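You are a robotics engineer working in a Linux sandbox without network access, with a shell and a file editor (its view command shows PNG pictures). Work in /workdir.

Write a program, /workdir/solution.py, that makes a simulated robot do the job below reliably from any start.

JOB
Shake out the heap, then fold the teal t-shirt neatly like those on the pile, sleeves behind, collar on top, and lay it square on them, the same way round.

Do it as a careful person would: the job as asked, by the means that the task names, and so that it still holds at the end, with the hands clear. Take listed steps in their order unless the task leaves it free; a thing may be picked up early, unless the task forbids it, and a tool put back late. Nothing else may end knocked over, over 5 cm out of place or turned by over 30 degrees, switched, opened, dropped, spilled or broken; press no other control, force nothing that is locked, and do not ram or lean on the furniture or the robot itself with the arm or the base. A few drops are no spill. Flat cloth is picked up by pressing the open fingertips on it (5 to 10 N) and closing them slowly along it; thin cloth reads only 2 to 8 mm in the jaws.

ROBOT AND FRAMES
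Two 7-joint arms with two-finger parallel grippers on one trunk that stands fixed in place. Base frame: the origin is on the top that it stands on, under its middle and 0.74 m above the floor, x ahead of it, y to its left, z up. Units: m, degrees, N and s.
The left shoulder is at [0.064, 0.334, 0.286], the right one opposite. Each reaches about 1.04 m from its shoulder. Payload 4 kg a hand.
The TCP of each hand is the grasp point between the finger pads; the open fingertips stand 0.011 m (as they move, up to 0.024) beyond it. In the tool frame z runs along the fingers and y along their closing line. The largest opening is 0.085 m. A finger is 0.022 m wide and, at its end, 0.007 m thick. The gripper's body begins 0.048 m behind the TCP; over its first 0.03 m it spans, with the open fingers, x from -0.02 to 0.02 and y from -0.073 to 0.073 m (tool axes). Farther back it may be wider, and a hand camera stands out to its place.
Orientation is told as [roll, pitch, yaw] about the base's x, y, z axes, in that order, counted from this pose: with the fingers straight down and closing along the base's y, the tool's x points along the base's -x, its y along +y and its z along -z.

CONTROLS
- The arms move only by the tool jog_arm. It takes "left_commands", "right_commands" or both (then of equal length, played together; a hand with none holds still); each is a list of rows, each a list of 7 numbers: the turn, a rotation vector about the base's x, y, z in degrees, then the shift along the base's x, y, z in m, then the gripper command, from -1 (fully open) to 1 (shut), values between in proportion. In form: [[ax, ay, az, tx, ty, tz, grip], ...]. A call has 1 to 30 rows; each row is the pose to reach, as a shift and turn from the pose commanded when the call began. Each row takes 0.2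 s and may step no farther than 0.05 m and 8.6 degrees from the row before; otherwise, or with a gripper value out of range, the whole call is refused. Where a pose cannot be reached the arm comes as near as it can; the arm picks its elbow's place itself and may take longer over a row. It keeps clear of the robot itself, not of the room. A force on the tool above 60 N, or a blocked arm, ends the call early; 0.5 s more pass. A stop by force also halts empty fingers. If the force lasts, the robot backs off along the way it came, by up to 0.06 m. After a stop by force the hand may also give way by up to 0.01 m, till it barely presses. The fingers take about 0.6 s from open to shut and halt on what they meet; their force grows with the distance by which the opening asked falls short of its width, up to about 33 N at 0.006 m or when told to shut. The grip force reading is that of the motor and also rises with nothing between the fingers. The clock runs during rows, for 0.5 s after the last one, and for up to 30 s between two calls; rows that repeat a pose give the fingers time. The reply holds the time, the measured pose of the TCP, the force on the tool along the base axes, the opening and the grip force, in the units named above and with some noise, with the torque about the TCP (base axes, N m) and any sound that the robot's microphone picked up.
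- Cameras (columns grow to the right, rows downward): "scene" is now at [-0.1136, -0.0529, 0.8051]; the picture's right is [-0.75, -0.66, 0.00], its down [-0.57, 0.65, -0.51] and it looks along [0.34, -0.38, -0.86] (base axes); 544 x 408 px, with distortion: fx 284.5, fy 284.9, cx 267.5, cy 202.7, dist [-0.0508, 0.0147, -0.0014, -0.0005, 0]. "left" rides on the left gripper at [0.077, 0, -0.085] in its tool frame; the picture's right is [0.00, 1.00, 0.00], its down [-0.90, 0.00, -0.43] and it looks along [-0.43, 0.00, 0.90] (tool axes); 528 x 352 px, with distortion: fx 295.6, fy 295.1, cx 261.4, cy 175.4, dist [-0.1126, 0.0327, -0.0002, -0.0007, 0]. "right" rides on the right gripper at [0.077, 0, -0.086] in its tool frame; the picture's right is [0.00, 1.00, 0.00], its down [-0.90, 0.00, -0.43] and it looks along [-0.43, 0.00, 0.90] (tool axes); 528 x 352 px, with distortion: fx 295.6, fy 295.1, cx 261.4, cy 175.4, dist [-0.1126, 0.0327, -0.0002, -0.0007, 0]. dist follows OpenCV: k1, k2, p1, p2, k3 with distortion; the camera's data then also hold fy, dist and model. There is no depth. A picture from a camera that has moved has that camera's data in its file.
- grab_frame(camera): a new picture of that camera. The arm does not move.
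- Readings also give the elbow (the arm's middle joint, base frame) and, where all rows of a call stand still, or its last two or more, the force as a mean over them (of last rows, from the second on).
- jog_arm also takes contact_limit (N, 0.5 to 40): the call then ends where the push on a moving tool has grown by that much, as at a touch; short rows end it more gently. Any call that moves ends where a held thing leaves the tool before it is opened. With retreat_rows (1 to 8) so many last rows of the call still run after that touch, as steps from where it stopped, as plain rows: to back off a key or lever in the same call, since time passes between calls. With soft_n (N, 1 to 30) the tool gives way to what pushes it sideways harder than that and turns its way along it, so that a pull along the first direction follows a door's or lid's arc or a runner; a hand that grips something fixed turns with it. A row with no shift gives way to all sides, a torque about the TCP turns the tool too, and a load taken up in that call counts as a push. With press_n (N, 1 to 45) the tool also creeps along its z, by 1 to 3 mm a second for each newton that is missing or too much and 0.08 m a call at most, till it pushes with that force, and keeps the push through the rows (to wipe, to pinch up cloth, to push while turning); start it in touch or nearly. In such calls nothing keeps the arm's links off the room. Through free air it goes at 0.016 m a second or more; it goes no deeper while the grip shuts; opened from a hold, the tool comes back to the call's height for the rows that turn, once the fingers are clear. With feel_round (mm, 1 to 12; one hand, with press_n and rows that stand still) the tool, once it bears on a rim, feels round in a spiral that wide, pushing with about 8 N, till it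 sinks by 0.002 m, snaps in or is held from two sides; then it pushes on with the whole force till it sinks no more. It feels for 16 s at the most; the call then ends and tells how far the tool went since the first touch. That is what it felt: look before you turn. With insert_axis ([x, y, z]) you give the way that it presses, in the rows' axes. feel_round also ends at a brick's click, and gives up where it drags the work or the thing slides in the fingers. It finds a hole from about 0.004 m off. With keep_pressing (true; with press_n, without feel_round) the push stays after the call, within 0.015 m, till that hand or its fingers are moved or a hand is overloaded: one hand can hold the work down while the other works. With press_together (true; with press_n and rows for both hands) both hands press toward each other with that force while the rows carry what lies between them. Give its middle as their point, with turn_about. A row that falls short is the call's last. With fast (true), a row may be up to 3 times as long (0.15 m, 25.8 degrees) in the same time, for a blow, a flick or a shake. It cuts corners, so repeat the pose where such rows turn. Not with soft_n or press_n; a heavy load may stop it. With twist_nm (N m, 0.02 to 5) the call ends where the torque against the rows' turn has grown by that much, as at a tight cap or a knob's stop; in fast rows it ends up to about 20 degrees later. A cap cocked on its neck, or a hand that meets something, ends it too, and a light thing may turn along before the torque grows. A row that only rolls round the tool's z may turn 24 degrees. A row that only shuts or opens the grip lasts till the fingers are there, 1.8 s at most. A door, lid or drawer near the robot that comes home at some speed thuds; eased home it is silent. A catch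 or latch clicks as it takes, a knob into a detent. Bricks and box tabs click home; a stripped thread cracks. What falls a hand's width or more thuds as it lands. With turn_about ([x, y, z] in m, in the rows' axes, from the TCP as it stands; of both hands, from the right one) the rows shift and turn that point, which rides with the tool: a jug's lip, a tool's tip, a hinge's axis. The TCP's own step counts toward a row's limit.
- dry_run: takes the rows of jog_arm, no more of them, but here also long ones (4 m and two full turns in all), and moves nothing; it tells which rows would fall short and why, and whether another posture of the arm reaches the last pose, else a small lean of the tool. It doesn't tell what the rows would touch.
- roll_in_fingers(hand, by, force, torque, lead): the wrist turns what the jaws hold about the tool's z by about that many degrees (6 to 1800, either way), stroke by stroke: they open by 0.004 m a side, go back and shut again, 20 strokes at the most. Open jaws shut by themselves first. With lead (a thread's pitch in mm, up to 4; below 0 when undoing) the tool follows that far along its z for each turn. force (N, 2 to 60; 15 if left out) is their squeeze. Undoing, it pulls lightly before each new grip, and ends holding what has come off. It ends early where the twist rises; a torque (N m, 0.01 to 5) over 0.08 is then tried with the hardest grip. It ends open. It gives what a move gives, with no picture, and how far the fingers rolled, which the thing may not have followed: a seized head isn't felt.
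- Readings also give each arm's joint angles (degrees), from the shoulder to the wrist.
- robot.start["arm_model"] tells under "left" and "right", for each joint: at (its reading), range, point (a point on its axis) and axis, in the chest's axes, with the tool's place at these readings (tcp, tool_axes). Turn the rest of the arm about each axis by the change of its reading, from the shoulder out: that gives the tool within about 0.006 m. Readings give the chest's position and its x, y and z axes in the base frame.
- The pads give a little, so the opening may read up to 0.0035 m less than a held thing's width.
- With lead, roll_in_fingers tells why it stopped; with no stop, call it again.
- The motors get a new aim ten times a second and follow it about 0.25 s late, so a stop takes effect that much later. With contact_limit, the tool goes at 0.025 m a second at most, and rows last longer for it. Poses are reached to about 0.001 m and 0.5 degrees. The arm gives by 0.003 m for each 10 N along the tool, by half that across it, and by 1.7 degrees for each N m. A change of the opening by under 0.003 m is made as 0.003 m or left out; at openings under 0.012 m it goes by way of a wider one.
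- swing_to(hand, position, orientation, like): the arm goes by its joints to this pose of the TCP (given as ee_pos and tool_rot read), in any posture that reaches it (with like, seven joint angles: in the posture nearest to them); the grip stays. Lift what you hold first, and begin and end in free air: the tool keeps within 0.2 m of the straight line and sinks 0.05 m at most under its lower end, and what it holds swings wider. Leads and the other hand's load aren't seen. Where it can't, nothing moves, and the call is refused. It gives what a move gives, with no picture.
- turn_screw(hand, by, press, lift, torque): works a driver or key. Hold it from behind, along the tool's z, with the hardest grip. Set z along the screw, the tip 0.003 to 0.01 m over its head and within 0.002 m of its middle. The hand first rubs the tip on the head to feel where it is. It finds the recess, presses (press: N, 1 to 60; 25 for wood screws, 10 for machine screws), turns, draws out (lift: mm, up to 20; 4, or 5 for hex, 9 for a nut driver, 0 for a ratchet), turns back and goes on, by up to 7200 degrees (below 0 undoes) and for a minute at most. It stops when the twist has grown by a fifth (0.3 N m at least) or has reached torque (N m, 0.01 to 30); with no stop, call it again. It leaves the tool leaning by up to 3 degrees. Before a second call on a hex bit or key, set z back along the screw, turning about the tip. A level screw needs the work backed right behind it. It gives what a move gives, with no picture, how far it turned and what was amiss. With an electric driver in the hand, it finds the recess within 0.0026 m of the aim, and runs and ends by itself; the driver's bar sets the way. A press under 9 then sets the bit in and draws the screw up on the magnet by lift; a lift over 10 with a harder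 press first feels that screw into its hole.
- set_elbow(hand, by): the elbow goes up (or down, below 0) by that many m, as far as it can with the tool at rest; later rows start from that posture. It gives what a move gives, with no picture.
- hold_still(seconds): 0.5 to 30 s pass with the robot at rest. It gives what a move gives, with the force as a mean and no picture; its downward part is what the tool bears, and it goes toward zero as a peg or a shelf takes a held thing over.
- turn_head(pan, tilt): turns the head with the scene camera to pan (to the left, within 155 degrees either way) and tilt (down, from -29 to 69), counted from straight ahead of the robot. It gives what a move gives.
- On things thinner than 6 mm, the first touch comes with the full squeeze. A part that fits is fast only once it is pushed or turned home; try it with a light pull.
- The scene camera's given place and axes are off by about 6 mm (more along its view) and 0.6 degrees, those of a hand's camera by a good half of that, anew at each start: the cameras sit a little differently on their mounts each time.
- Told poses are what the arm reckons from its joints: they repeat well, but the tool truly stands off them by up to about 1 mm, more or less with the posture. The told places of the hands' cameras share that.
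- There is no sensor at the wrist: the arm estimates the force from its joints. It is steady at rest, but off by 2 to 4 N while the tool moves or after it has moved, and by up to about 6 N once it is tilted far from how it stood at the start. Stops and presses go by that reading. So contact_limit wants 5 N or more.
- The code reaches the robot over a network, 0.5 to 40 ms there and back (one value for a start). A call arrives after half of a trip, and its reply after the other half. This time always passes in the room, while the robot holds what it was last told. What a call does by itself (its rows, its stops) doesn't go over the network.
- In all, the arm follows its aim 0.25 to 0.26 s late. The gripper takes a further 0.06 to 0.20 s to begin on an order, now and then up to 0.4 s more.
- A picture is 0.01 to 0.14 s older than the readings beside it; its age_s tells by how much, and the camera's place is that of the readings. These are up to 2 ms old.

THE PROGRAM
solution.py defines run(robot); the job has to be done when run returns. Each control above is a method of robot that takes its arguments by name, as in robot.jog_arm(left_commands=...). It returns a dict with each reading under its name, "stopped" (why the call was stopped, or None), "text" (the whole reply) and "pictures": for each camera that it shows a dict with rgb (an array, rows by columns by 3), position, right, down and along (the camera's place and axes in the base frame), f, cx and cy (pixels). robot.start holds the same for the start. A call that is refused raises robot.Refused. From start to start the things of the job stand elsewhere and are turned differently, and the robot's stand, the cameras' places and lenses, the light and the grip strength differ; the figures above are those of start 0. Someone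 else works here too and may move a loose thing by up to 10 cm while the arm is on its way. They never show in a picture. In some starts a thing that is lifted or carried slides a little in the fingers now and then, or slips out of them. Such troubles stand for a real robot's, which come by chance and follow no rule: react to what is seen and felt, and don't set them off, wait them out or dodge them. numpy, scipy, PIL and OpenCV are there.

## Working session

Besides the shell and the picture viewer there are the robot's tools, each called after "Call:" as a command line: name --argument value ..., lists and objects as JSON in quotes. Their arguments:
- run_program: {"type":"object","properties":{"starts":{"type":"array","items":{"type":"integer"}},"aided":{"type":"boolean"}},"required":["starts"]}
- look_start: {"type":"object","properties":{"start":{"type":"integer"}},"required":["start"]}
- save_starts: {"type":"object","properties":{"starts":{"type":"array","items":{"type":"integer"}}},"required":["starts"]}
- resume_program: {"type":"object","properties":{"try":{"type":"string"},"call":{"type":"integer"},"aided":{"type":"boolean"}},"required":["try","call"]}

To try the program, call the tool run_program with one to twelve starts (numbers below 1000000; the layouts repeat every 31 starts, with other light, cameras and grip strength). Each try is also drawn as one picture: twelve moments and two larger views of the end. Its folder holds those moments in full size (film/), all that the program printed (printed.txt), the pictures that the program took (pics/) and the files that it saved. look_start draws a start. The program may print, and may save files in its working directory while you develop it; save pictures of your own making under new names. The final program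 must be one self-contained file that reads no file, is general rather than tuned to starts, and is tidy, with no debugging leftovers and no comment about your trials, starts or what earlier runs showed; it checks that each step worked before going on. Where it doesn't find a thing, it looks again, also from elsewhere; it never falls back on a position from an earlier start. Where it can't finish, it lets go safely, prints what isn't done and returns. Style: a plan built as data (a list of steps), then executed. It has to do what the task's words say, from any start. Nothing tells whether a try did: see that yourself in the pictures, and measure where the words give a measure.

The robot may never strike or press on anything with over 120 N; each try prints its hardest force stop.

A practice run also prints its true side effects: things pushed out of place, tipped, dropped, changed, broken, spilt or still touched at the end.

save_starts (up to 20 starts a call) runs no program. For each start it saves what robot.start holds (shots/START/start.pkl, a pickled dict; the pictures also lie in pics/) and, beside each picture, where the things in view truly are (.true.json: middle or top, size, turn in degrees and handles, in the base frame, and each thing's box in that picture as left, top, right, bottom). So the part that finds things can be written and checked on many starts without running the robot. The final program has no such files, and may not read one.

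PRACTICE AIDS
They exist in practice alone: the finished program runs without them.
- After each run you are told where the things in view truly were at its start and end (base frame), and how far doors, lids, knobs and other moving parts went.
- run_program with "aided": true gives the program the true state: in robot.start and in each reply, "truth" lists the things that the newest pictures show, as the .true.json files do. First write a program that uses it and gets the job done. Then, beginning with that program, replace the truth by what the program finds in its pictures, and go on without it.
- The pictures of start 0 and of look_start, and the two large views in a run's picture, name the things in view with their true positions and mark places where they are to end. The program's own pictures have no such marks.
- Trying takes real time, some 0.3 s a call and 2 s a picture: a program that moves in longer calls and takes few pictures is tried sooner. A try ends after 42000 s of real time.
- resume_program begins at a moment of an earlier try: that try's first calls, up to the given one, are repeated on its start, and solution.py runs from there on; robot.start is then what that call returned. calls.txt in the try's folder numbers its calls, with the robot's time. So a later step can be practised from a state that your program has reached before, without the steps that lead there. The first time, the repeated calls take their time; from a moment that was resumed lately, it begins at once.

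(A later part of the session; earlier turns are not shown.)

View /workdir/pics/v.png

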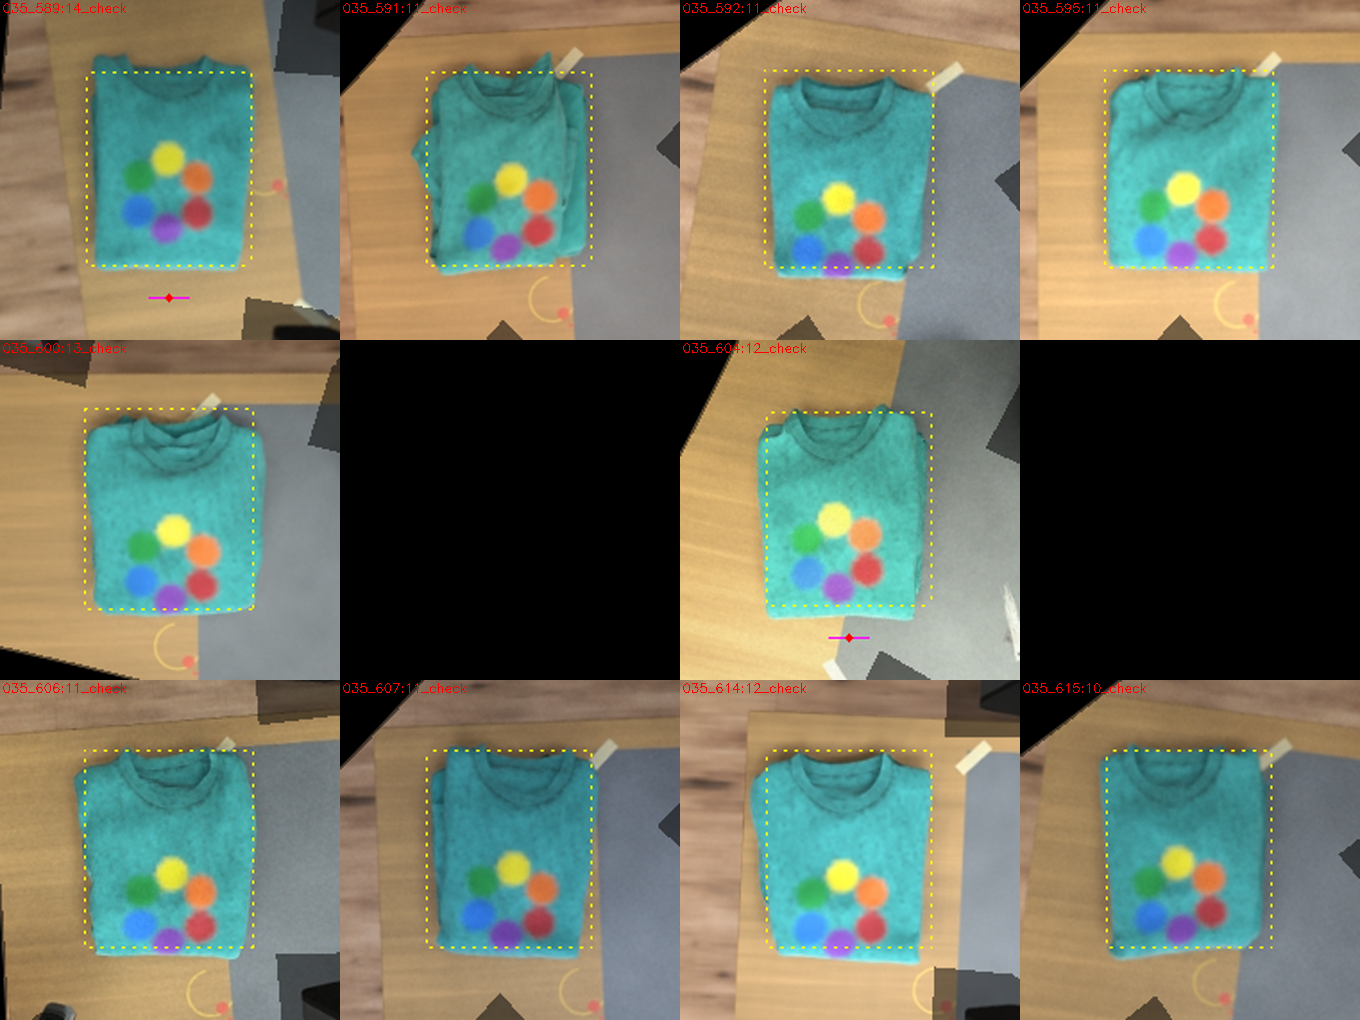

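```bash
cd /workdir; cat src/d_vision.py
```

```text
# ---------------------------------------------------------------- seeing

CLOTH_HEIGHT = 0.008        # of a lying edge, as seen from above
NECKLINE = np.array([(0, 0.009), (0.025, 0.007), (0.047, 0), (0.058, 0.009), (0.085, 0.021)])   # out, down
SHIRT_SHAPE = np.array([(-0.21, 0.055), (-0.19, 0.095), (-0.15, 0.17), (-0.1, 0.215), (-0.04, 0.2),
                        (-0.02, 0.16), (0.22, 0.16)])       # from its middle to the hem, and out


def behind_fingers(x, y):
    """Which rays of a hand camera may end on its open fingers."""
    return ((y > 0.10 + 0.6 * np.maximum(np.abs(x) - 0.49, 0))
            & (np.abs(x) > 0.28 + 0.45 * np.maximum(y - 0.28, 0)))


class Picture:
    """A camera's picture, and which of its pixels aren't covered by the robot."""

    def __init__(self, data, balls, radii, on_hand, error=(0.0, 0.0)):
        self.data, self.axes = data, np.array([data['right'], data['down'], data['along']]).T
        self.position = data['position'] - self.axes[:, :2] @ error
        self.rgb = np.ascontiguousarray(data['rgb']).astype(np.float32)
        height, width = self.rgb.shape[:2]
        self.clear = np.zeros((height, width), np.float32)
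        self.clear[2:-2, 2:-2] = 1
        depths = (balls - self.position) @ self.axes[:, 2]
        for pixel, depth, radius in zip(self.pixels(balls), depths, radii):
            if depth > 0.15 and pixel[0] > -9999:
                size = data['f'] * radius / depth
                cv2.circle(self.clear, (int(pixel[0]), int(pixel[1])), int(1.15 * size), 0, -1)
        if on_hand:
            rows, columns = np.indices((height, width))
            self.clear[behind_fingers((columns - data['cx']) / data['f'],
                                      (rows - data['cy']) / data['f'])] = 0

    def pixels(self, points):
        data, local = self.data, (points - self.position) @ self.axes
        x, y = np.moveaxis(local[..., :2] / np.maximum(local[..., 2:], 1e-3), -1, 0)
        k1, k2, p1, p2, k3 = data.get('dist', np.zeros(5))
        r = x * x + y * y
        grown = 1 + r * (k1 + r * (k2 + r * k3))
        u = data['f'] * (x * grown + 2 * p1 * x * y + p2 * (r + 2 * x * x)) + data['cx']
        v = data.get('fy', data['f']) * (y * grown + p1 * (r + 2 * y * y) + 2 * p2 * x * y) + data['cy']
        return np.where((r < 2.2)[..., None], np.stack([u, v], -1), -9999).astype(np.float32)


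class TopView:
    """A picture redrawn from above on a level plane, in a frame's rows (s) and columns (t)."""

    def __init__(self, picture, frame, height=CLOTH_HEIGHT, half=0.42, cell=0.002):
        self.picture, self.frame, self.height, self.cell = picture, frame, height, cell
        self.ticks = np.arange(-half, half, cell)
        self.xy = frame.at(self.ticks[:, None], self.ticks[None, :])
        pixels = picture.pixels(lifted(self.xy, height))
        self.rgb = cv2.remap(picture.rgb, pixels, None, cv2.INTER_LINEAR)
        self.clear = cv2.remap(picture.clear, pixels, None, cv2.INTER_NEAREST) > 0
        self.inside = cv2.remap(np.ones_like(picture.clear), pixels, None, cv2.INTER_LINEAR) > 0.99
        red, green, blue = np.moveaxis(np.log(cv2.GaussianBlur(self.rgb, (0, 0), 0.8) + 6), -1, 0)
        self.green_over_red, self.green_over_blue = green - red, green - blue

    def morph(self, mask, operation, radius):
        size = 2 * max(1, round(radius / self.cell)) + 1
        disc = cv2.getStructuringElement(cv2.MORPH_ELLIPSE, (size, size))
        return cv2.morphologyEx(mask.astype(np.uint8), operation, disc) > 0

    @cached_property
    def teal(self):
        """Cells of the shirts' colour, cut halfway between that and what lies around it."""
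        cool = (self.green_over_red > 0.3) & (np.abs(self.green_over_blue) < 0.4) & self.inside
        core = self.morph(cool, cv2.MORPH_ERODE, 0.012)
        if not core.any():
            return core
        depth, hue = np.median(self.green_over_red[core]), np.median(self.green_over_blue[core])
        near = np.abs(self.green_over_blue - hue) < 0.3
        teal = (self.green_over_red > max(0.4 * depth, 0.2)) & near & self.inside
        return self.morph(teal, cv2.MORPH_OPEN, 0.004)

    @cached_property
    def cloth(self):
        """Teal cells, the print's blue, purple, red and green ones, and all that they enclose."""
        over_red, over_blue = self.green_over_red, self.green_over_blue
        vivid = ((over_blue < -0.3) | (over_red < -0.45) & (over_blue < 0.2)
                 | (over_red > 0.6) & (over_blue > 0.25))
        vivid = self.morph(vivid & self.clear, cv2.MORPH_OPEN, 0.004)
        vivid &= self.morph(self.teal, cv2.MORPH_DILATE, 0.025)
        closed, bridged = (self.morph(self.teal | vivid, cv2.MORPH_CLOSE, gap) for gap in (0.004, 0.01))
        return ndimage.binary_fill_holes(closed | bridged & self.morph(vivid, cv2.MORPH_DILATE, 0.016))

    @cached_property
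    def printed(self):
        return self.morph(self.cloth & ~self.teal & self.clear, cv2.MORPH_OPEN, 0.008)

    @cached_property
    def lower_print(self):
        """The print's blue, purple and red dots, which nothing on the table looks like."""
        return self.morph(self.printed & (self.green_over_blue < 0.2), cv2.MORPH_OPEN, 0.006)

    def pieces(self, mask, least=0.002):
        """The connected parts of a mask that have some area, largest first."""
        labels, _ = ndimage.label(mask)
        areas = np.bincount(labels.ravel())[1:] * self.cell ** 2
        return [labels == i + 1 for i in np.argsort(-areas) if areas[i] > least]

    def garments(self):
        """The cloth, parted into the things that it makes up even if they touch; largest first."""
        cores, count = ndimage.label(self.morph(self.cloth, cv2.MORPH_ERODE, 0.04))
        joined_up, _ = ndimage.label(self.cloth)
        nearest = cores[tuple(ndimage.distance_transform_edt(
            cores == 0, return_distances=False, return_indices=True))]
        parts = [(nearest == i) & np.isin(joined_up, joined_up[cores == i])
                 for i in range(1, count + 1)]
        return sorted(parts, key=lambda part: -part.sum())

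    def area(self, mask):
        return mask.sum() * self.cell ** 2

    def places_at(self, height):
        """Where the rays through the cells meet another level."""
        eye = self.picture.position
        return eye[:2] + (self.xy - eye[:2]) * (eye[2] - height) / (eye[2] - self.height)

    def covered_by(self, box, margin):
        """The cells that a box stands on or hides."""
        return np.any([box.outside(self.places_at(z)) < margin
                       for z in (self.height, box.top / 2, box.top)], 0)

    def detail(self):
        """The fine changes of brightness and colour."""
        layers = np.dstack([np.log(self.rgb.mean(-1) + 6), self.green_over_red, self.green_over_blue])
        fine, coarse = (cv2.GaussianBlur(layers, (0, 0), blur / self.cell) for blur in (0.003, 0.008))
        return np.clip(fine - coarse, -0.15, 0.15) * self.morph(self.clear, cv2.MORPH_ERODE, 0.015)[..., None]

    def shift_from(self, other, most=0.035):
        """By how much things lie elsewhere than in another view, and how alike the two are then."""
        cells = round(most / self.cell)
        fits = cv2.matchTemplate(self.detail(), other.detail()[cells:-cells, cells:-cells], cv2.TM_CCORR_NORMED)
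        shift = self.cell * (np.array(np.unravel_index(fits.argmax(), fits.shape)) - cells)
        return self.frame.at(*shift) - self.frame.origin, fits.max()

    def locate(self, earlier, about):
        """Where an earlier view's frame would have to lie for its print to fall on this one's."""
        cells = earlier.morph(earlier.printed, cv2.MORPH_DILATE, 0.008)[::2, ::2]
        s, t = earlier.frame.of(earlier.xy[::2, ::2][cells])
        now = np.dstack([self.green_over_red, self.green_over_blue])
        then = np.dstack([earlier.green_over_red, earlier.green_over_blue])[::2, ::2][cells]
        now, then = now - np.median(now[self.teal], 0), then - np.median(
            np.dstack([earlier.green_over_red, earlier.green_over_blue])[earlier.teal], 0)
        best, ticks = about, np.arange(-6, 7)
        for shift, turn in ((0.012, 6.0), (0.002, 1.0)):
            origins = best.at(shift * ticks[:, None], shift * ticks[None, :]).reshape(-1, 1, 2)
            angles = best.angle + turn * ticks
            misfit = np.array([
                np.minimum(norm(self.sample(now, Frame(origins, angle).at(s, t)) - then), 0.8).mean(-1)
                for angle in angles])
            i, j = np.unravel_index(misfit.argmin(), misfit.shape)
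            best = Frame(origins[j, 0], angles[i])
        return best, misfit.min()

    def outline(self, mask):
        """The edge of a mask's largest part, anticlockwise, about a cell from point to point."""
        contours, _ = cv2.findContours(mask.astype(np.uint8), cv2.RETR_EXTERNAL, cv2.CHAIN_APPROX_NONE)
        columns, rows = max(contours, key=cv2.contourArea)[:, 0].T
        points = ndimage.gaussian_filter1d(self.xy[rows, columns], 1.2, axis=0, mode='wrap')
        x, y = points.T
        return points if (x * np.roll(y, -1) - y * np.roll(x, -1)).sum() > 0 else points[::-1]

    def sample(self, mask, xy):
        index = np.round((np.stack(self.frame.of(xy)) - self.ticks[0]) / self.cell).astype(int)
        return mask[tuple(np.clip(index, 0, len(self.ticks) - 1))]


@dataclass
class Corner:
    point: np.ndarray
    inward: np.ndarray


def corners(outline, reach=11):
    """The outward corners of an outline."""
    before, after = (unit(np.roll(outline, shift, 0) - outline) for shift in (reach, -reach))
    angle = (bearing(before) - bearing(after)) % 360
    sharp = (angle == ndimage.minimum_filter1d(angle, 2 * reach, mode='wrap')) & (angle < 150)
    return [Corner(outline[i], unit(before[i] + after[i])) for i in np.flatnonzero(sharp)]


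def fit_box(outline, angle, swing=10):
    """The rectangle round an outline, turned from the given angle till the sides run along it."""
    def crookedness(way):
        s, t = Frame(np.zeros(2), way).of(outline)
        total = 0.0
        for along, across in ((s, t), (t, s)):
            middle = np.abs(across - (across.max() + across.min()) / 2) < 0.38 * np.ptp(across)
            high = along > (along.max() + along.min()) / 2
            total += sum(((side - side.mean()) ** 2).sum()
                         for side in (along[middle & ~high], along[middle & high]) if len(side))
        return total
    frame = Frame(np.zeros(2), min(angle + np.arange(-swing, swing + 0.1, 0.5), key=crookedness))
    low, high = np.percentile(frame.of(outline), (0.5, 99.5), axis=1)
    return Box(frame.at(*(low + high) / 2), frame.angle, *(high - low))


def find_neck(outline, flat):
    """The middle of a flat shirt's collar: where its upper edge best follows a neckline."""
    s, t = flat.of(outline)
    ticks, across, middles = (np.arange(-most, most + 1e-3, 0.002) for most in (0.16, 0.08, 0.07))
    edge = np.where(np.abs(t - ticks[:, None]) < 0.002, s, s.min() + 0.1).min(-1)
    necklines = [np.interp(np.abs(across) / wider, *NECKLINE.T) + slant * across
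                 for wider in (0.85, 1.0, 1.15) for slant in np.linspace(-0.16, 0.16, 17)]
    misfit = np.interp(middles[:, None] + across, ticks, edge) - np.array(necklines)[:, None]
    misfit = np.minimum(np.abs(misfit - np.median(misfit, -1, keepdims=True)), 0.008)
    return flat.at(s.min(), middles[misfit.mean(-1).min(0).argmin()])


def hem_way(view, shirt, assumed=0.0, trust=0.0):
    """The way from collar to hem at which a shirt's shape covers most of some cells."""
    points = view.xy[::4, ::4][shirt[::4, ::4]]
    shifts = np.array(list(itertools.product(np.arange(-3, 4) * 0.015, repeat=2)))

    def covered(turn):
        s, t = Frame(points.mean(0) + shifts[:, None], assumed + turn).of(points)
        return (np.abs(t) < np.interp(s, *SHIRT_SHAPE.T, 0, 0)).mean(-1).max() + trust * (abs(turn) < 20)
    return assumed + max(np.arange(-180, 180, 15), key=covered)


def table_edges(picture, angle):
    """The rectangle at this angle whose edges best part the wooden top from the floor."""
    view = TopView(picture, Frame(np.zeros(2), angle), 0.0, half=1.1, cell=0.005)
    red_less, blue_less = view.green_over_red, view.green_over_blue
    yellow = blue_less + 1.5 * red_less
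    teal = view.morph((red_less > 0.45) & view.inside, cv2.MORPH_OPEN, 0.01)
    ring = (view.morph(teal, cv2.MORPH_DILATE, 0.05) & ~view.morph(teal, cv2.MORPH_DILATE, 0.015)
            & view.inside)
    wood = np.percentile(blue_less[ring], 80)
    wooden = (blue_less > wood - 0.22) & (red_less < 0.12) & view.inside
    beyond = view.inside & (red_less < 0.15)
    steps = {}
    for axis, sign in itertools.product((0, 1), (-1, 1)):
        def moved(image, cells):
            return np.roll(image, sign * cells, axis)
        step = (moved(yellow, 2) + moved(yellow, 3) - moved(yellow, -2) - moved(yellow, -3)) / 2
        step = np.clip(step, -0.12, 0.12) * (
            moved(wooden, 2) & moved(wooden, 3) & moved(beyond, -2) & moved(beyond, -3)
            & (moved(blue_less, -2) > wood / 3))
        steps[axis, sign] = step.T if axis else step
    cells, middle = np.argwhere(teal), len(view.ticks) // 2
    cells = cells[np.abs(cells - np.median(cells, 0)).max(1) < 72]
    inner_low = np.minimum(np.percentile(cells, 3, axis=0), middle - 12).astype(int)
    inner_high = np.maximum(np.percentile(cells, 97, axis=0) - 4, middle + 12).astype(int)
    low, high, support = np.maximum(inner_low - 32, 0), inner_high + 16, np.zeros((2, 2))
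    for axis in (0, 1) * 3:
        down, up = (steps[axis, sign][:, low[1 - axis]:high[1 - axis]].sum(1) for sign in (-1, 1))
        low[axis] = 5 + np.argmax(down[5:inner_low[axis]])
        high[axis] = inner_high[axis] + np.argmax(up[inner_high[axis]:-5])
        support[:, axis] = down[low[axis]], up[high[axis]]
    ends = view.ticks[np.array([low, high])]
    unseen = support.argmin()           # the far end is out of sight, and other things may stand there
    ends.flat[unseen] = -0.15 if unseen < 2 else 0.15
    return (support.sum() - support.min(),
            Box(view.frame.at(*ends.mean(0)), angle, *(ends[1] - ends[0])))


def find_table(picture):
    def best(angles):
        return max((table_edges(picture, angle) for angle in angles), key=lambda pair: pair[0])[1]
    return best(best(np.arange(-44, 46, 2.0)).angle + np.arange(-1.5, 1.6, 0.5))


def farthest(values, places, place):
    """The most of an outline's positive values at a place across it; NaN where it has a gap."""
    near = (np.abs(places - place) < 0.004) & (values > 0.03)
    return values[near].max() if near.any() else np.nan
```

```bash
cd /workdir; cat src/e_routes.py
```

```text
# ---------------------------------------------------------------- routes
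# A flat shirt's frame has its origin at the neck, with s running to the hem.
# That of a folded one has it in the middle, with s running to the collar.

SHIRT_LENGTH = 0.43
HEM_HOLD, SLEEVE_HOLD, COLLAR_HOLD = 0.305, 0.43, 0.128     # between the hands, with the cloth taut
SHAKEN_DROP = 0.39, 0.31                    # how far it hangs from the sleeves, at most and at least
EASIEST = np.array([0.42, 0.0])             # the middle of what both hands reach
PINCH_GAP = 0.045
TIP_HEIGHT, LAID_HEIGHT = 0.03, 0.037       # of the TCP, as it is about to pinch and to let go
SLEEVE_AT = 0.11                            # s at which a sleeve is taken
SHOULDERS_OUT = 0.057, 0.067                # t at which a shoulder is taken, least and most
LONGER = 0.014                              # the folded shirt, collar and all, than the pile looks
FOLD_TAKES = 0.029                          # of the length of its upper half
CARRY_OUT = 0.06                            # t at which the folded shirt is taken
CARRY_SCOOP = 9                             # the wrists lean back to get one finger under its fold
LANDING_LEANS = (30, 20), (30, 20), (25, 20), (20, 10), (15, 0)     # back and apart, as they lay it down


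def ground(pile, xy, margin=0.0):
    return pile.top if np.min(pile.outside(xy)) < margin else 0.0


def fingertips(xy, yaw, gap):
    return Frame(xy, yaw).at(0.0, np.array([-1, 1]) * (gap / 2 + 0.004))


def beside(pile, xy, inward, gap):
    """A pinch, moved along its closing line till both fingertips come down beside the pile."""
    for shift in sorted(np.arange(-0.021, 0.045, 0.003), key=abs):
        if (pile.outside(fingertips(xy + shift * inward, bearing(inward) + 90, gap)) > 0.015).all():
            return xy + shift * inward
    return xy


def pinch_keys(pile, xy, yaw, gap=PINCH_GAP, slack=0.0, thickness=0.0, slide=(0.0, 0.0)):
    low = ground(pile, fingertips(xy, yaw, gap), 0.012) + thickness + TIP_HEIGHT
    return [Key(point, yaw, gap, freedom='pinch', slack=slack, slide=np.array(slide))
            for point in (lifted(xy + slide, max(HOVER, low + 0.12)), lifted(xy, low))]


def release_keys(last, gap, away=(0.0, 0.0)):
    """Open the fingers, sweep the cloth's edge flat with them and rise."""
    opened = replace(last, gap=gap)
    return [opened] + [replace(opened, point=last.point + lifted(away, z))
                       for z in (0.0, HOVER - TIP_HEIGHT)]


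def hold_keys(holds, step=0.045):
    """Keys for both hands from rows of middle x, y, z, the way faced and the hands' distance."""
    keys = {hand: [] for hand in HANDS}
    for *middle, facing, distance in holds:
        for hand, side in zip(HANDS, (0.5, -0.5)):
            point = middle + lifted(side * distance * heading(facing + 90), 0.0)
            keys[hand].append(Key(point, facing + 90, step=step))
    return keys


def blend(start, goal):
    """Holds that lead from one to another in short strides, turning the short way."""
    change = np.array(goal, float) - start
    change[3] = wrap(change[3])
    count = int(max(norm(change[:3]) / 0.16, abs(change[3]) / 40)) + 1
    return [start + change * (i + 1) / count for i in range(count)]


def within_reach(hold, least=0.335, most=0.9):
    """A hold, moved till it is neither close to a shoulder nor far from one."""
    hold = np.array(hold)
    for hand, (key,) in hold_keys([hold]).items():
        out = key.point[:2] - SHOULDER[hand][:2]
        hold[:2] += max(least - norm(out), 0) * unit(out)
    for shoulder in SHOULDER.values():
        out = hold[:2] - shoulder[:2]
        hold[:2] -= max(norm(out) - most, 0) * unit(out)
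    return hold


def joined(*parts):
    return {hand: [key for part in parts for key in part[hand]] for hand in parts[0]}


def arch_keys(first, goal, rise, lean, sweep=0.03):
    """Carry an edge over in an arch from a key, and let it go with the wrist leaning ahead."""
    start, keys = first.point + lifted(first.slide, 0.0), []
    way = goal + TIP_HEIGHT * UP - start
    ahead = unit(way[:2])
    for share, up in ((0.08, 0.45), (0.3, 0.88), (0.55, 1.0), (0.82, 0.62), (1, 0)):
        point = start + way * [share, share, np.sqrt(share)] + up * rise * UP
        keys.append(Key(point, first.yaw, lean=share * lean * ahead, step=0.03, sense=1 - 2 * share))
    return keys + release_keys(keys[-1], 0.022, sweep * ahead)


@dataclass
class Lay:
    """Laying a hanging shirt down along a frame, from where its low end first touches."""
    frame: Frame
    forward: bool       # whether the hands move the way that they face
    drop: float         # how far the shirt hangs down
    run: float          # how far the hands travel
    width: float        # between the hands
    narrowed: float     # the most of that at the end
    low: float          # the height at which they let go
    cost: float = 0.0

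    def facing(self):
        return self.frame.angle + (0 if self.forward else 180)

    def lift_keys(self, grips, pile, slack):
        """Pinch two points (the left hand's first) and raise the shirt by them till it hangs."""
        line = grips[0] - grips[1]
        raised = np.array([*np.mean(grips, 0), 0.15, bearing(line) - 90, norm(line)])
        hang = [*self.frame.at(0.13), self.drop + 0.045, self.facing(), norm(line)]
        pinches = {hand: pinch_keys(pile, xy, bearing(line), slack=slack) for hand, xy in zip(HANDS, grips)}
        rising = {hand: [replace(key, slack=0.7 * slack)] for hand, (key,) in hold_keys([raised]).items()}
        return joined(pinches, rising, hold_keys(blend(raised, hang)))

    def lay_keys(self, pile, near=0.0):
        facing = near + wrap(self.facing() - near)
        holds = [[*self.frame.at(0.0), self.drop + 0.04, facing, self.width]]
        for share in (0, 0.25, 0.5, 0.77, 1):
            height = (self.drop + 0.01) * (1 - share) + self.low * share ** 3
            width = self.width - max(self.width - self.narrowed, 0) * share ** 3
            holds.append([*self.frame.at(min(share * max(self.run, self.drop - 0.02), self.run)),
                          height, facing, width])
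        keys = hold_keys(holds, 0.04)
        ahead = heading(self.frame.angle)
        for track in keys.values():
            for key in track:
                key.point[2] = max(key.point[2], ground(pile, key.point[:2], 0.025) + LAID_HEIGHT)
            track[-2].lean, track[-1].lean = 15 * ahead, 30 * ahead
            track += release_keys(track[-1], 0.03, 0.025 * ahead)
        return keys

    def route(self, grips, pile, slack):
        """The whole way from the pinch to letting go, and how many of its keys are the lift."""
        lift = self.lift_keys(grips, pile, slack)
        keys = joined(lift, self.lay_keys(pile, lift['left'][-1].yaw - 90))
        return solve(keys, pile), len(lift['left'])

    def held_at(self, width):
        """The lay at the hands' true distance: by sleeves that are still tucked in, the shirt hangs longer."""
        drop = np.interp(width, (0.32, 0.39), SHAKEN_DROP) if self.width == SLEEVE_HOLD else self.drop
        return replace(self, width=width, drop=drop)

    def from_collar(self, shift):
        """The lay that puts the shirt so much farther on, held by its collar instead of its hem."""
        frame = Frame(self.frame.at(self.run + shift), self.frame.angle + 180)
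        return Lay(frame, not self.forward, self.drop - 0.01, self.run - 0.03, COLLAR_HOLD, np.inf,
                   self.low, self.cost + 150 * shift)


def raised_by(pile, flat):
    """How high the hem half of a flat shirt lies."""
    return ground(pile, flat.at(0.28))


def side_tracks(flat, side, edges, pile):
    """Fold a side onto the back by one or two points of its edge: rows of s, t and the crease's t."""
    tracks, gap, inward = [], 0.042, heading(flat.angle - 90 * side)
    step = raised_by(pile, flat)
    pull = (0.005 + step / 3) * (len(edges) - 1)
    for (s, out, crease), apart in zip(edges, (-pull, pull)):
        start = beside(pile, flat.at(s, side * (out - 0.005)), inward, gap)
        flap = max(side * flat.of(start)[1] - crease - gap / 2, 0)
        way = max(2 * flap + gap / 2, out - crease)
        goal = start + way * inward + apart * heading(flat.angle)
        level = np.interp(pile.outside(goal), (0.01, 0.08), (step, 0))
        keys = pinch_keys(pile, start, flat.angle, gap, slide=gap / 2 * inward)
        tracks.append(keys + arch_keys(keys[-1], lifted(goal, level + 0.015), min(0.05, 0.7 * way), 35))
    return tracks


def half_tracks(flat, shoulders, pile):
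    """Fold the collar half onto the hem half by the shoulders, given as (s, t).

    If the hem half lies on the pile, it is first drawn back till the fold meets the pile's edge.
    """
    tracks, step = [], raised_by(pile, flat)
    for s, t in shoulders:
        grip = s + 0.014
        keys = pinch_keys(pile, flat.at(grip, t), flat.angle + 90)
        goal, rise = flat.at(2 * (pile.length + LONGER + FOLD_TAKES) - grip, t), 0.09
        if step:
            free = pile.length - grip - 0.003
            yaw = keys[0].yaw + wrap(pile.angle - flat.angle)
            back, up = (free + 0.042) * heading(55)
            keys += [Key(lifted(flat.at(grip + 0.02, t), step + 0.12), yaw, step=0.03),
                     Key(lifted(pile.at(-pile.length / 2 - back, t), step + TIP_HEIGHT + up), yaw, step=0.02)]
            goal, rise = pile.at(free + 0.004 - pile.length / 2, t), 0.03
        tracks.append(keys + arch_keys(keys[-1], lifted(goal, step + 0.022), rise, 0, sweep=0.035))
    return tracks


def like(pile, frame):
    """The box of a shirt that is folded like those on the pile."""
    return Box(frame.origin, frame.angle, pile.length + LONGER, pile.width)


def folded_place(pile, flat):
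    return like(pile, Frame(flat.at(FOLDED_AT), flat.angle))


def carry_tracks(folded, goal, pile, deeper=0.0):
    """Lift the folded shirt by its fold and draw it over a box, collar end first."""
    out, inset, length = min(CARRY_OUT, folded.width / 2 - 0.018), 0.02 + deeper, folded.length
    grip, top, apart = inset - length / 2, length + pile.top + 0.035, 2 * out + 0.006
    first, last = length / 2 - 0.035, inset + 0.014 - length / 2
    holds = [np.array([*folded.at(grip + share * length), z, folded.angle, apart])
             for share, z in ((0.05, ground(pile, folded.origin) + 0.45 * length), (0.3, top))]
    across = blend(holds[-1], [*goal.at(first), top - 0.012, goal.angle, apart])
    holds += [within_reach(hold) for hold in across[:-1]] + across[-1:]
    for s, z in ((first - 0.012, length - 0.01), (0.002, 0.64 * length), (last + 0.03, 0.08), (last, 0.042)):
        holds.append([*goal.at(s), goal.top + z, holds[-1][3], apart])
    tracks, back = [], -heading(goal.angle)
    for track, side in zip(hold_keys(holds, 0.03).values(), (1, -1)):
        keys = pinch_keys(pile, folded.at(grip, side * out), folded.angle + 90, 0.055, thickness=0.012)
        for key in keys:
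            key.lean = -CARRY_SCOOP * heading(folded.angle)
        for key, (lean, splay) in zip(track[-5:], LANDING_LEANS):
            key.lean, key.stiff = lean * back + splay * side * heading(goal.angle + 90), 0.022
        tracks.append(keys + track + release_keys(track[-1], 0.03, 0.035 * back))
    return tracks


def push_track(pile, goal):
    """Slide the pile along its length to a goal, with the open fingertips behind its lowest shirt."""
    way = np.sign(pile.of(goal.origin)[0])
    start, end = (box.at(-way * (box.length / 2 + room)) for box, room in ((pile, 0.035), (goal, 0.004)))
    behind = -way * heading(pile.angle)
    points = ([lifted(start + 0.02 * behind, HOVER)] + list(lifted(np.linspace(start, end, 4), 0.021))
              + [lifted(end + 0.02 * behind, 0.021), lifted(end + 0.05 * behind, HOVER)])
    return [Key(point, pile.angle, FULL_GAP, 25 * behind, 'pinch', step=0.025) for point in points]


# ---------------------------------------------------------------- where to do it

def mirrored(points):
    return np.array([(s, side * t) for s, t in points for side in (1, -1)])


NECK_AT = 0.035                             # from where the hands start to lay the shirt
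FLAT_EDGE = np.array([(0, 0.055), (0.04, 0.13), (0.11, 0.215), (0.17, 0.2), (0.22, 0.16),
                      (0.29, 0.16), (0.36, 0.16), (0.42, 0.16)]) + [NECK_AT, 0]
FLAT_GRIPS = mirrored([(0.03, 0.07), (0.11, 0.215), (0.4, 0.15), (0.48, 0.07)]) + [NECK_AT, 0]
FOLDED_AT = 0.38                            # s of the middle of the folded shirt
FOLDED_EDGE = mirrored([(-0.115, 0.095), (0, 0.095), (0.115, 0.095), (0.115, 0)]) + [NECK_AT + FOLDED_AT, 0]
SHAKEN_RUN, SHAKEN_END = 0.29, 0.34         # the hands' way, and their distance at its end
DRAPED_RUN, DRAPED_END = 0.41, 0.28         # the same, laying it flat over the pile
HEM_BEYOND = 0.04, 0.025                    # how far past the pile's end they go then
SHAKEN_EDGE = np.array([(0.0, 0.15), (0.04, 0.16), (0.12, 0.16), (0.2, 0.16), (SHAKEN_RUN, 0.17)])
SHAKEN_HEM = mirrored([(0.042, 0.152)])


class Places:
    """Frames all over the table, in rows that follow the pile, with what speaks against each."""

    def __init__(self, table, pile, edge, grips, forward, turn):
        ticks = np.arange(-45, 46) * 0.02
        origins = pile.at(ticks[:, None], ticks[None, :]).reshape(-1, 2)
        origins = origins[(table.outside(origins) < 0.02) & (origins[:, 0] > 0) & (norm(origins) < 0.8)]
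        angles = wrap(pile.angle + np.arange(0, 360, 10))
        self.origins = np.repeat(origins, len(angles), 0)
        self.angles = np.tile(angles, len(origins))
        middle = Frame(self.origins, self.angles).at(edge[:, 0].mean())
        askew = np.abs(wrap(self.angles + (0 if forward else 180) - 0.5 * bearing(middle)))
        keep = (askew < turn) & (table.outside(middle) < -0.1) & (middle[:, 0] > 0.1)
        self.origins, self.angles = self.origins[keep], self.angles[keep]
        self.cloth, held = self.points(mirrored(np.vstack([edge, edge[1::2] / [1, 3]]))), self.points(grips)
        reach = np.stack([norm(held - SHOULDER[hand][:2]) for hand in HANDS])
        s, t = Frame(self.origins[:, None], self.angles[:, None]).of(POSTS[:, :2])
        beside = np.max([np.abs(t) - np.interp(s, *edge.T), edge[0, 0] - s, s - edge[-1, 0]], 0)
        self.cost = ((askew[keep] / 70) ** 2 + (norm(middle[keep] - EASIEST) / 0.3) ** 2
                     + ramp(table.outside(self.cloth), -0.04, 0.04).sum(-1)
                     + 2 * ramp(beside - POSTS[:, 2], 0.05, -0.01).sum(-1)
                     + (ramp(reach, 0.3, 0.13) + ramp(reach, 0.55, 0.75)).min(0).sum(-1)
                     + 0.3 * ramp(reach, 0.6, 0.95).max(0).sum(-1)
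                     + ramp(norm(held[..., None, :] - POSTS[:, :2]) - POSTS[:, 2], 0.13, 0.05).sum((-1, -2)))

    def points(self, local):
        return Frame(self.origins[:, None], self.angles[:, None]).at(*local.T)

    def best(self, count, apart):
        """Some of the cheapest frames that aren't much alike, with their costs."""
        cost, found = self.cost.copy(), []
        while len(found) < count and np.isfinite(cost).any():
            i = cost.argmin()
            found.append((Frame(self.origins[i], self.angles[i]), cost[i]))
            cost[(norm(self.origins - self.origins[i]) < apart)
                 & (np.abs(wrap(self.angles - self.angles[i])) < 15)] = np.inf
        return found


def cheapest(candidates, cost_of):
    """The candidate with the least sum of its given and its worked out cost."""
    best, least = None, np.inf
    for candidate, cost in candidates:
        if cost + 2.5 < least:
            cost += cost_of(candidate, least - cost)
            if cost < least:
                best, least = candidate, cost
    return best, least


def plan_pile_place(pile):
    """Where both hands reach the pile: as it stands, or else drawn nearer along its length."""
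    def effort(place, _):
        landing = [track[-8:] for track in carry_tracks(like(pile, place), place, place)]
        pushes = [] if place is pile else [push_track(pile, place), push_track(place, pile)]
        return 2 * solve_either(landing, place).cost + sum(solve_either([push]).cost for push in pushes)
    nearer = [(replace(pile, origin=pile.at(-way)), 2 + 25 * way) for way in np.arange(0.1, 0.36, 0.05)]
    return cheapest([(pile, 0.0)] + nearer, effort)[0]


def frames_over_pile(table, pile):
    """Frames that put the hem half square on the pile and its corners just beyond, with their costs."""
    frames = []
    for beyond, aside, turn in itertools.product(HEM_BEYOND, (0.0, 0.008, -0.008), (0, -3, 3, -6, 6)):
        middle = Frame(pile.at(0.0, aside), pile.angle + turn)
        frame = Frame(middle.at(pile.length / 2 + beyond - DRAPED_RUN), middle.angle)
        tips = frame.at(*mirrored([(NECK_AT + SLEEVE_AT, 0.2), (DRAPED_RUN - 0.01, 0.14)]).T)
        frames.append((frame, 8 + 2 * HEM_BEYOND.index(beyond) + (aside / 0.008) ** 2 + (turn / 4) ** 2
                       + (np.maximum(table.outside(tips) / 0.015 + 0.7, 0) ** 2).sum()))
    return sorted(frames, key=lambda pair: pair[1])[:10]


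def plan_flat_lay(table, pile, place, forward):
    """Where to fold: clear of the pile if there is room, else with the hem half square on it."""
    def lay_at(frame):
        if raised_by(pile, frame):
            return Lay(frame, forward, SHIRT_LENGTH, DRAPED_RUN, HEM_HOLD, DRAPED_END, LAID_HEIGHT)
        return Lay(frame, forward, SHIRT_LENGTH, SHIRT_LENGTH, HEM_HOLD, np.inf, LAID_HEIGHT)

    def effort(frame, enough):
        lay, flat = lay_at(frame), Frame(frame.at(NECK_AT), frame.angle)
        cost = solve(lay.lay_keys(pile), pile).cost
        edges = [(SLEEVE_AT, 0.21, 0.08), (lay.run - 0.025, 0.155, 0.09)]
        later = [(half_tracks(flat, mirrored([(0.005, SHOULDERS_OUT[0])]), pile), pile)]
        later += [(side_tracks(flat, side, edges, pile), pile) for side in (1, -1)]
        if not raised_by(pile, flat):
            later.append((carry_tracks(folded_place(pile, flat), place, place), place))
        for tracks, obstacle in later:
            if cost < enough:
                cost += 0.5 * min(solve_either(tracks, obstacle).cost, 10 * TOO_HARD)
        return cost

    places = Places(table, pile, FLAT_EDGE, FLAT_GRIPS, forward, 85)
    places.cost += (ramp(pile.outside(places.cloth).min(-1), 0.05, 0.02)
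                    + ramp(place.outside(places.points(FOLDED_EDGE)).min(-1), 0.07, 0.04)
                    + ramp(table.outside(places.points(FOLDED_EDGE)).max(-1), -0.03, 0.01)
                    + ramp(np.abs(wrap(places.angles - pile.angle)), 110, 135))
    frame, cost = cheapest(places.best(8, 0.03), effort)
    if forward and cost > 2 * TOO_HARD:
        frame, cost = min((frame, cost), cheapest(frames_over_pile(table, pile), effort), key=lambda pair: pair[1])
    return frame and replace(lay_at(frame), cost=cost)


def plan_flat_lays(table, pile, place):
    """The best flat lay going forward and going back, unless one is far worse than the other."""
    lays = [lay for forward in (True, False) if (lay := plan_flat_lay(table, pile, place, forward))]
    return {lay.forward: lay for lay in lays if all(lay.cost < other.cost + 4 * TOO_HARD for other in lays)}


def spreads(hem, face_up, flat_lays, pile, deeper=0.0):
    """The best way to take a hem by its corners and lay the shirt face down: cost, lay, route, count.

    The corners are the left and the right one as seen from outside the shirt.
    """
    across = unit(hem[0] - hem[1])
    options, homes = [], np.array([SHOULDER[hand][:2] for hand in HANDS])
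    for order in sorted(([0, 1], [1, 0]), key=lambda order: (norm(hem[order] - homes) ** 2).sum()):
        lay = flat_lays.get(face_up == (order[0] == 0))
        if lay and all(lay.cost < option[0] for option in options):
            grips = hem + (0.005 + deeper) * heading(bearing(across) - 90) + np.outer([-0.022, 0.022], across)
            route, count = lay.route(grips[order], pile, 20)
            options.append((route.cost + lay.cost, lay, route, count))
    return min(options, key=lambda option: option[0], default=(np.inf, None, None, 0))


def plan_shaken_lay(table, pile, flat_lays, front_near=True):
    """Where to lay the shaken shirt so that its hem can be taken, whichever side is up.

    If room is short, it only has to do for the given way round that the shirt hangs.
    """
    candidates = []
    for forward in (True, False):
        places = Places(table, pile, SHAKEN_EDGE, SHAKEN_HEM, forward, 110)
        hem = places.points(mirrored([(0.04, 0.16), (0.04, 0.08), (0.04, 0.0)])[:-1])
        ends = places.points(mirrored([(SHAKEN_RUN, SHAKEN_END / 2)])[::1 if forward else -1])
        reach = norm(ends - np.array([SHOULDER[hand][:2] for hand in HANDS]))
        places.cost += (ramp(pile.outside(hem), 0.09, 0.045).sum(-1)
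                        + ramp(table.outside(hem), -0.06, 0.0).sum(-1)
                        + 0.4 * (pile.outside(places.cloth) < 0.04).sum(-1)
                        + 2 * (ramp(reach, 0.3, 0.13) + ramp(reach, 0.6, 0.8)).sum(-1))
        candidates += [(Lay(frame, forward, SHAKEN_DROP[1], SHAKEN_RUN, SLEEVE_HOLD, SHAKEN_END, 0.06), cost)
                       for frame, cost in places.best(14, 0.1)]
    best = min(flat_lays.values(), key=lambda lay: lay.cost)
    least, cramped = best.cost, raised_by(pile, best.frame)

    def effort(lay, enough):
        cost = solve(lay.lay_keys(pile), pile).cost
        faces = [lay.forward == front_near] if cramped else [False, True]
        for face_up in faces:
            if cost < enough:
                cost += (spreads(lay.frame.at(*SHAKEN_HEM.T), face_up, flat_lays, pile)[0] - least) / len(faces)
        return cost

    lay, cost = cheapest(sorted(candidates, key=lambda pair: pair[1]), effort)
    return lay and replace(lay, cost=cost)
```

```bash
cd /workdir; sed -n 1,300p src/f_steps.py
```

```text
# ---------------------------------------------------------------- the steps

STRETCH_FORCE = 5.0
SHAKE = [(0.1, -0.03), (-0.01, 0.005)] * 2 + [(0.0, 0.0)] * 3       # out and up, row by row
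MOVED = 0.03
OPEN_AREA = 0.11            # a shirt that covers this much lies open enough to tell its ends
PRINT_AREA = 0.002          # of the print on a folded shirt, at the least
DOT_AREA = 0.0003           # this much of its lower dots shows that the front is up
PRINT_REACH = 0.24          # from the hem to just beyond the lowest dot
BODY = np.arange(0.23, 0.39, 0.02)          # s between the sleeves and the hem
WIDER = 0.014               # the most that the folded shirt may be, before it is lifted, than the pile
DRIFT = 0.005               # a shirt that is carried round comes down so far to the right


def bounds(points, margin):
    """Points round a cloud of points, a margin out from it."""
    ways = heading(np.arange(0, 360, 15))
    return points[(points @ ways.T).argmax(0)] + margin * ways


def collar_points(frame, s):
    """Where to take a shirt by its collar, which lies at s and points along the frame."""
    return [Corner(frame.at(s, side * COLLAR_HOLD / 2), -heading(frame.angle)) for side in (1, -1)]


def centred(box, outline, print_frame, widest):
    """A folded shirt's box, set midway between its sides at the fold and drawn partway to its print."""
    s, t = box.of(outline)
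    left, right = (np.percentile(side * t[s < -box.length / 4], 92) for side in (1, -1))
    box = replace(box, origin=box.at(0.0, (left - right) / 2), width=left + right)
    spare = max(widest - box.width, 0) / 2
    aside = np.clip(0.7 * box.of(print_frame.at(-box.length / 4))[1], -spare, spare)
    turn = np.clip(wrap(print_frame.angle - box.angle) / 2, -6, 6)
    return replace(box, origin=box.at(0.0, aside), angle=box.angle + turn)


class Job:
    """What is known of the scene, and the steps that the plan is made of."""

    def __init__(self, robot):
        self.rig = Rig(robot)
        self.table = self.pile = self.pile_view = None
        self.home = None            # where the pile stood before it was drawn nearer
        self.place = None           # where it has to stand for both hands to reach it
        self.around = None          # points round the shirt, as last seen or laid
        self.shaken_lay = None      # where to lay it once it is shaken out
        self.flat_lays = {}         # where to lay it for folding, going forward or not
        self.view = None            # the newest view from above
        self.laid = None            # the frame along which it was last laid, from the hem
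        self.flat = None            # the shirt's own frame, once it lies flat
        self.outline = None         # its edge, but for what the pile confuses
        self.folded = None          # its box, once it is folded
        self.taut = None            # how much of a hem's width it was last held by
        self.collar = None          # two points to take it by, should it have to be unfolded
        self.stackings = 0          # how often it was laid on the pile since it was folded
        self.on_pile = False        # whether its hem half lies on the pile
        self.deeper = 0.0           # how much farther in to pinch, after a miss

    # ---- looking

    def look(self, points, angle=0.0, height=CLOTH_HEIGHT, shun=None):
        hand = self.rig.stand_over(points, shun)
        middle = (points.min(0) + points.max(0)) / 2
        self.view = TopView(self.rig.picture(hand), Frame(middle, angle), height)
        return self.view, hand

    def survey(self):
        """Find the table and all teal cloth with the head's camera; gives points round the cloth."""
        rig = self.rig
        pan, tilt = rig.state['head pan, tilt']
        for turn in (None, 0, 50, -50, 100, -100):
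            if turn is not None:
                rig.travel({hand: rig.rests(hand)[-1] for hand in HANDS})
                rig.call('turn_head', pan=float(np.clip(pan + turn, -150, 150)), tilt=tilt)
            picture = rig.picture('scene')
            view = TopView(picture, Frame(np.zeros(2), 0.0), 0.02, half=1.0, cell=0.005)
            cloth = np.any([np.zeros_like(view.clear)] + view.pieces(view.teal), 0)
            if view.area(cloth) > 0.025 and norm(np.ptp(view.xy[cloth], axis=0)) > 0.3:
                self.table = self.table or find_table(picture)
                return bounds(view.xy[cloth], 0.04)
        raise Trouble("I can't see the heap and the pile")

    def folded_in(self, view, near, least_print=DOT_AREA):
        """The cells of the folded, printed shirt that lies nearest to a place."""
        found = [whole for whole in view.garments()
                 if view.area(whole & view.printed) > least_print and view.area(whole) < 0.075]
        if not found:
            raise Trouble("I can't make out a folded shirt")
        return min(found, key=lambda whole: norm(view.xy[whole].mean(0) - near))

    def look_for_folded(self, points, near, angle=0.0, height=0.03, least_print=DOT_AREA):
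        """A view of a folded shirt and its cells; if one hand doesn't make it out, the other looks."""
        view, hand = self.look(points, angle, height)
        with suppress(Trouble):
            return view, self.folded_in(view, near, least_print)
        view, _ = self.look(bounds(points, 0.06), angle, height, shun=hand)
        return view, self.folded_in(view, near, least_print)

    def pile_stands(self, view):
        """Whether there is still cloth all over the pile's place."""
        return view.area(view.covered_by(self.pile, -0.02) & view.clear & ~view.cloth) < 0.0045

    def measure_pile(self, near):
        """Find the pile's edges from above and, the first time, its height by touch."""
        view, whole = self.look_for_folded(ring(near, 0.19), near, least_print=PRINT_AREA)
        near = view.xy[whole].mean(0)
        top = self.pile.top if self.pile else self.rig.feel_height(near)
        if top < 0.01:
            raise Trouble("the pile isn't where I saw it", 'find')
        view = TopView(view.picture, view.frame, 0.7 * top)
        whole = self.folded_in(view, near)
        to_collar = view.xy[whole].mean(0) - view.xy[whole & view.printed].mean(0)
        self.pile = replace(fit_box(view.outline(whole), bearing(to_collar), 20), top=top)
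        self.pile_view = TopView(view.picture, self.pile, top, half=0.13)

    def loose_in(self, view):
        """The pieces of cloth that lie off the pile, with the pile's cells if they touch that."""
        pile = view.covered_by(self.pile, 0.012)
        return [part for part in view.pieces(view.cloth) if view.area(part & ~pile) > 0.004]

    def shirt_in(self, view):
        parts = self.loose_in(view)
        if not parts:
            raise Trouble("I can't see the shirt", 'find')
        return parts[0]

    def look_at_shirt(self, angle=0.0, height=CLOTH_HEIGHT):
        """A view of the whole shirt, taken anew from elsewhere if some of its edge is hidden."""
        shun, looks = None, []
        for allowed in (0.04, 0.08, 1):
            view, hand = self.look(self.around, angle, height, shun)
            shirt = self.shirt_in(view)
            loose = shirt & ~view.covered_by(self.pile, 0.012)
            self.around = bounds(view.xy[shirt if self.on_pile else loose], 0.03)
            rim = view.morph(loose, cv2.MORPH_DILATE, 0.006) & ~view.morph(shirt, cv2.MORPH_DILATE, 0.002)
            looks.append(((~view.clear[rim]).mean(), view, shirt))
            if looks[-1][0] < allowed:
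                break
            shun = hand if shun is None else None
        _, view, shirt = min(looks, key=lambda look: look[0])
        outline = view.outline(shirt)
        self.view, self.outline = view, outline[~view.sample(view.covered_by(self.pile, 0.01), outline)]
        return view, shirt

    def front_is_up(self, view, shirt, hem):
        """Whether the print's lower dots show where they can't be the pile's; s runs from the hem."""
        s, t = hem.of(view.xy)
        own = ~view.covered_by(self.pile, 0.03) | (s < PRINT_REACH) & (np.abs(t) < 0.1)
        return view.area(view.lower_print & shirt & own) > DOT_AREA

    def out(self, side, station):
        """How far the flat shirt's edge lies from its axis."""
        s, t = self.flat.of(self.outline)
        return farthest(side * t, s, station)

    def middles(self, stations):
        """Points midway between the shirt's sides."""
        t = np.array([(self.out(1, s) - self.out(-1, s)) / 2 for s in stations])
        if np.isfinite(t).sum() < 2:
            raise Trouble("I can't make out the shirt's sides", 'unfold')
        return self.flat.at(stations, t)[np.isfinite(t)]

    def align(self, points):
        """Run the shirt's axis through some points, and start it at the collar."""
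        s, t = self.flat.of(points)
        slope = np.mean((s - s.mean()) * t) / (s.var() + 0.0005)
        axis = Frame(self.flat.at(s.mean(), t.mean()), self.flat.angle + np.degrees(np.arctan(slope)))
        self.flat = Frame(axis.at(axis.of(self.outline)[0].min()), axis.angle)

    def align_strip(self):
        if self.on_pile:
            self.align(np.vstack([self.middles(np.arange(0.04, 0.11, 0.015))] + [self.laid.origin] * 2))
        else:
            self.align(self.middles(np.arange(0.05, 0.39, 0.02)))

    def sleeve_tips(self):
        """The outermost points near the collar of the shirt as it was laid."""
        s, t = self.laid.of(self.outline)
        return [Corner(self.outline[np.argmax(side * t + 0.35 * s - (s < s.max() - 0.2))],
                       heading(self.laid.angle - 110 * side)) for side in (1, -1)]

    def hem_corners(self):
        """The left and the right corner of the hem, as seen from outside the shirt."""
        s, t = self.laid.of(self.outline)
        for weight in (1.3, 0.6, 0.2):      # of being low against being far out
            hem = np.array([self.outline[np.argmax(side * t - weight * s - (s > s.min() + 0.12))]
                            for side in (1, -1)])
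            if 0.17 < norm(hem[0] - hem[1]) < 0.5:
                return hem
        raise Trouble("the hem doesn't lie out straight", 'shake')

    def hem_at(self, side, least):
        """How far along the shirt one of its hem's corners lies."""
        s, t = self.flat.of(self.outline)
        return s[np.argmax(np.where(side * t > least, s + side * t, -1))]

    def shift_under(self, hand, xy):
        """By about how much the cloth round a point lies otherwise than in the last view."""
        then = self.view
        now = TopView(self.rig.picture(hand), Frame(xy, 0.0), then.height, half=0.1)
        seen = now.clear & then.sample(then.clear & ~then.covered_by(self.pile, 0.02), now.xy)
        differ = (now.teal != then.sample(then.teal, now.xy)) & seen & ~now.covered_by(self.pile, 0.02)
        return 2 * now.cell * ndimage.distance_transform_edt(differ)[norm(now.xy - xy) < 0.04].max()

    def off_edge(self, xy):
        """A pinch, moved over the cloth if its fingers would straddle the pile's edge."""
        view = self.view
        free = (view.morph(view.cloth, cv2.MORPH_ERODE, 0.01) & (self.pile.outside(view.xy) > 0.045)
                & (norm(view.xy - xy) < 0.06))
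        if -0.01 < self.pile.outside(xy) < 0.045 and free.any():
            return min(view.xy[free], key=lambda spot: norm(spot - xy))
        return xy

    def farthest_corners(self, view, shirt):
        """The two corners of a heap that lie farthest apart."""
        off_pile = ~view.covered_by(self.pile, 0.02)
        free = [corner for corner in corners(view.outline(shirt)) if view.sample(off_pile, corner.point)]
        if len(free) < 2:
            free = corners(view.outline(shirt & off_pile))
        if len(free) < 2:
            raise Trouble("I can't see two corners to take the shirt by", 'find')
        return max(itertools.combinations(free, 2), key=lambda pair: norm(pair[0].point - pair[1].point))

    # ---- handling

    def hold(self):
        """The middle between the hands, the way that they face and their distance."""
        left, right = (self.rig.pose(hand)[:3] for hand in HANDS)
        return np.array([*(left + right) / 2, bearing(left - right) - 90, norm(left - right)])

    def route_on(self, keys):
        """A route that goes on from where the hands are, with the cameras on the same sides."""
        for hand, track in keys.items():
            pose = self.rig.pose(hand)
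            turn = 180 * round((pose[3] - track[0].yaw) / 180)
            here = Key(pose[:3], pose[3], lean=pose[4:], freedom='fixed')
            keys[hand] = [here] + [replace(key, yaw=key.yaw + turn) for key in track]
        return solve(keys, self.pile, turns=(0,))

    def stretch(self, lay):
        """Draw the hands apart till the cloth is taut; gives the hold."""
        for attempt in range(4):
            hold = self.hold()
            wider = hold_keys([[*hold[:4], lay.width + 0.1]])
            self.rig.play(self.rig.rows(self.route_on(wider), 1), contact_limit=STRETCH_FORCE)
            self.check_hold(HANDS, 'drawn taut')
            if self.hold()[4] > 0.93 * lay.width or attempt and self.hold()[4] < hold[4] + 0.012:
                break
        return self.hold()

    def check_hold(self, hands, when):
        if not all(self.rig.holds(hand) for hand in hands):
            raise Trouble(f'the shirt slipped out as it was {when}', 'shake')

    def shake(self, hold, slack):
        rows, frame = {}, Frame(np.zeros(2), hold[3])
        way = np.sign(frame.of(EASIEST - hold[:2])[0]) or 1.0
        for hand, inward in zip(HANDS, (-slack / 2, slack / 2)):
            moves = [lifted(frame.at(way * out, inward), up) for out, up in SHAKE]
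            rows[hand] = np.r_[self.rig.pose(hand), 0] + np.pad(moves, ((0, 0), (0, 4)))
        self.rig.arrive(rows, fast=True)
        self.check_hold(HANDS, 'shaken')

    def grasp(self, route, firm=True):
        """Go over a route's pinches, see that the cloth is still there and take it."""
        self.rig.approach(route)
        for hand, keys in route.keys.items():
            if self.shift_under(hand, keys[1].point[:2]) > MOVED:
                raise Trouble('the shirt has been moved', 'find')
        self.rig.pinch(route, firm)

    def shake_and_lay(self, lay, route, lift_count):
        """Pick the shirt up by two points, draw it taut, shake it and lay it down."""
        rig = self.rig
        self.grasp(route)
        self.laid, self.collar, self.on_pile = None, None, False
        self.around = bounds(lay.frame.at(*mirrored(FLAT_EDGE * [lay.run / SHIRT_LENGTH, 1]).T), 0.04)
        rig.follow(route, 2, lift_count)
        rig.raise_elbows()
        hold = self.stretch(lay) if lay.width > COLLAR_HOLD else self.hold()
        for _ in range(1 if hold[4] > 0.25 else 2):
            self.shake(hold, 0.012)
        rig.follow(self.route_on(lay.held_at(hold[4] - 0.008).lay_keys(self.pile, hold[3])), 1)
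        self.laid = lay.frame
        return hold[4]

    def shake_by(self, corners, *lays):
        grips = np.array([self.off_edge(corner.point + (0.022 + self.deeper) * corner.inward) for corner in corners])
        options = [(lay, *lay.route(order, self.pile, 60)) for lay in lays for order in (grips, grips[::-1])]
        self.shake_and_lay(*min(options, key=lambda option: option[0].cost + option[1].cost))

    def run_tracks(self, tracks, firm=True):
        route = solve_either(tracks, self.pile)
        self.grasp(route, firm)
        self.rig.follow(route, 2)

    def push_pile(self, goal):
        route = solve_either([push_track(self.pile, goal)])
        self.rig.approach(route)
```

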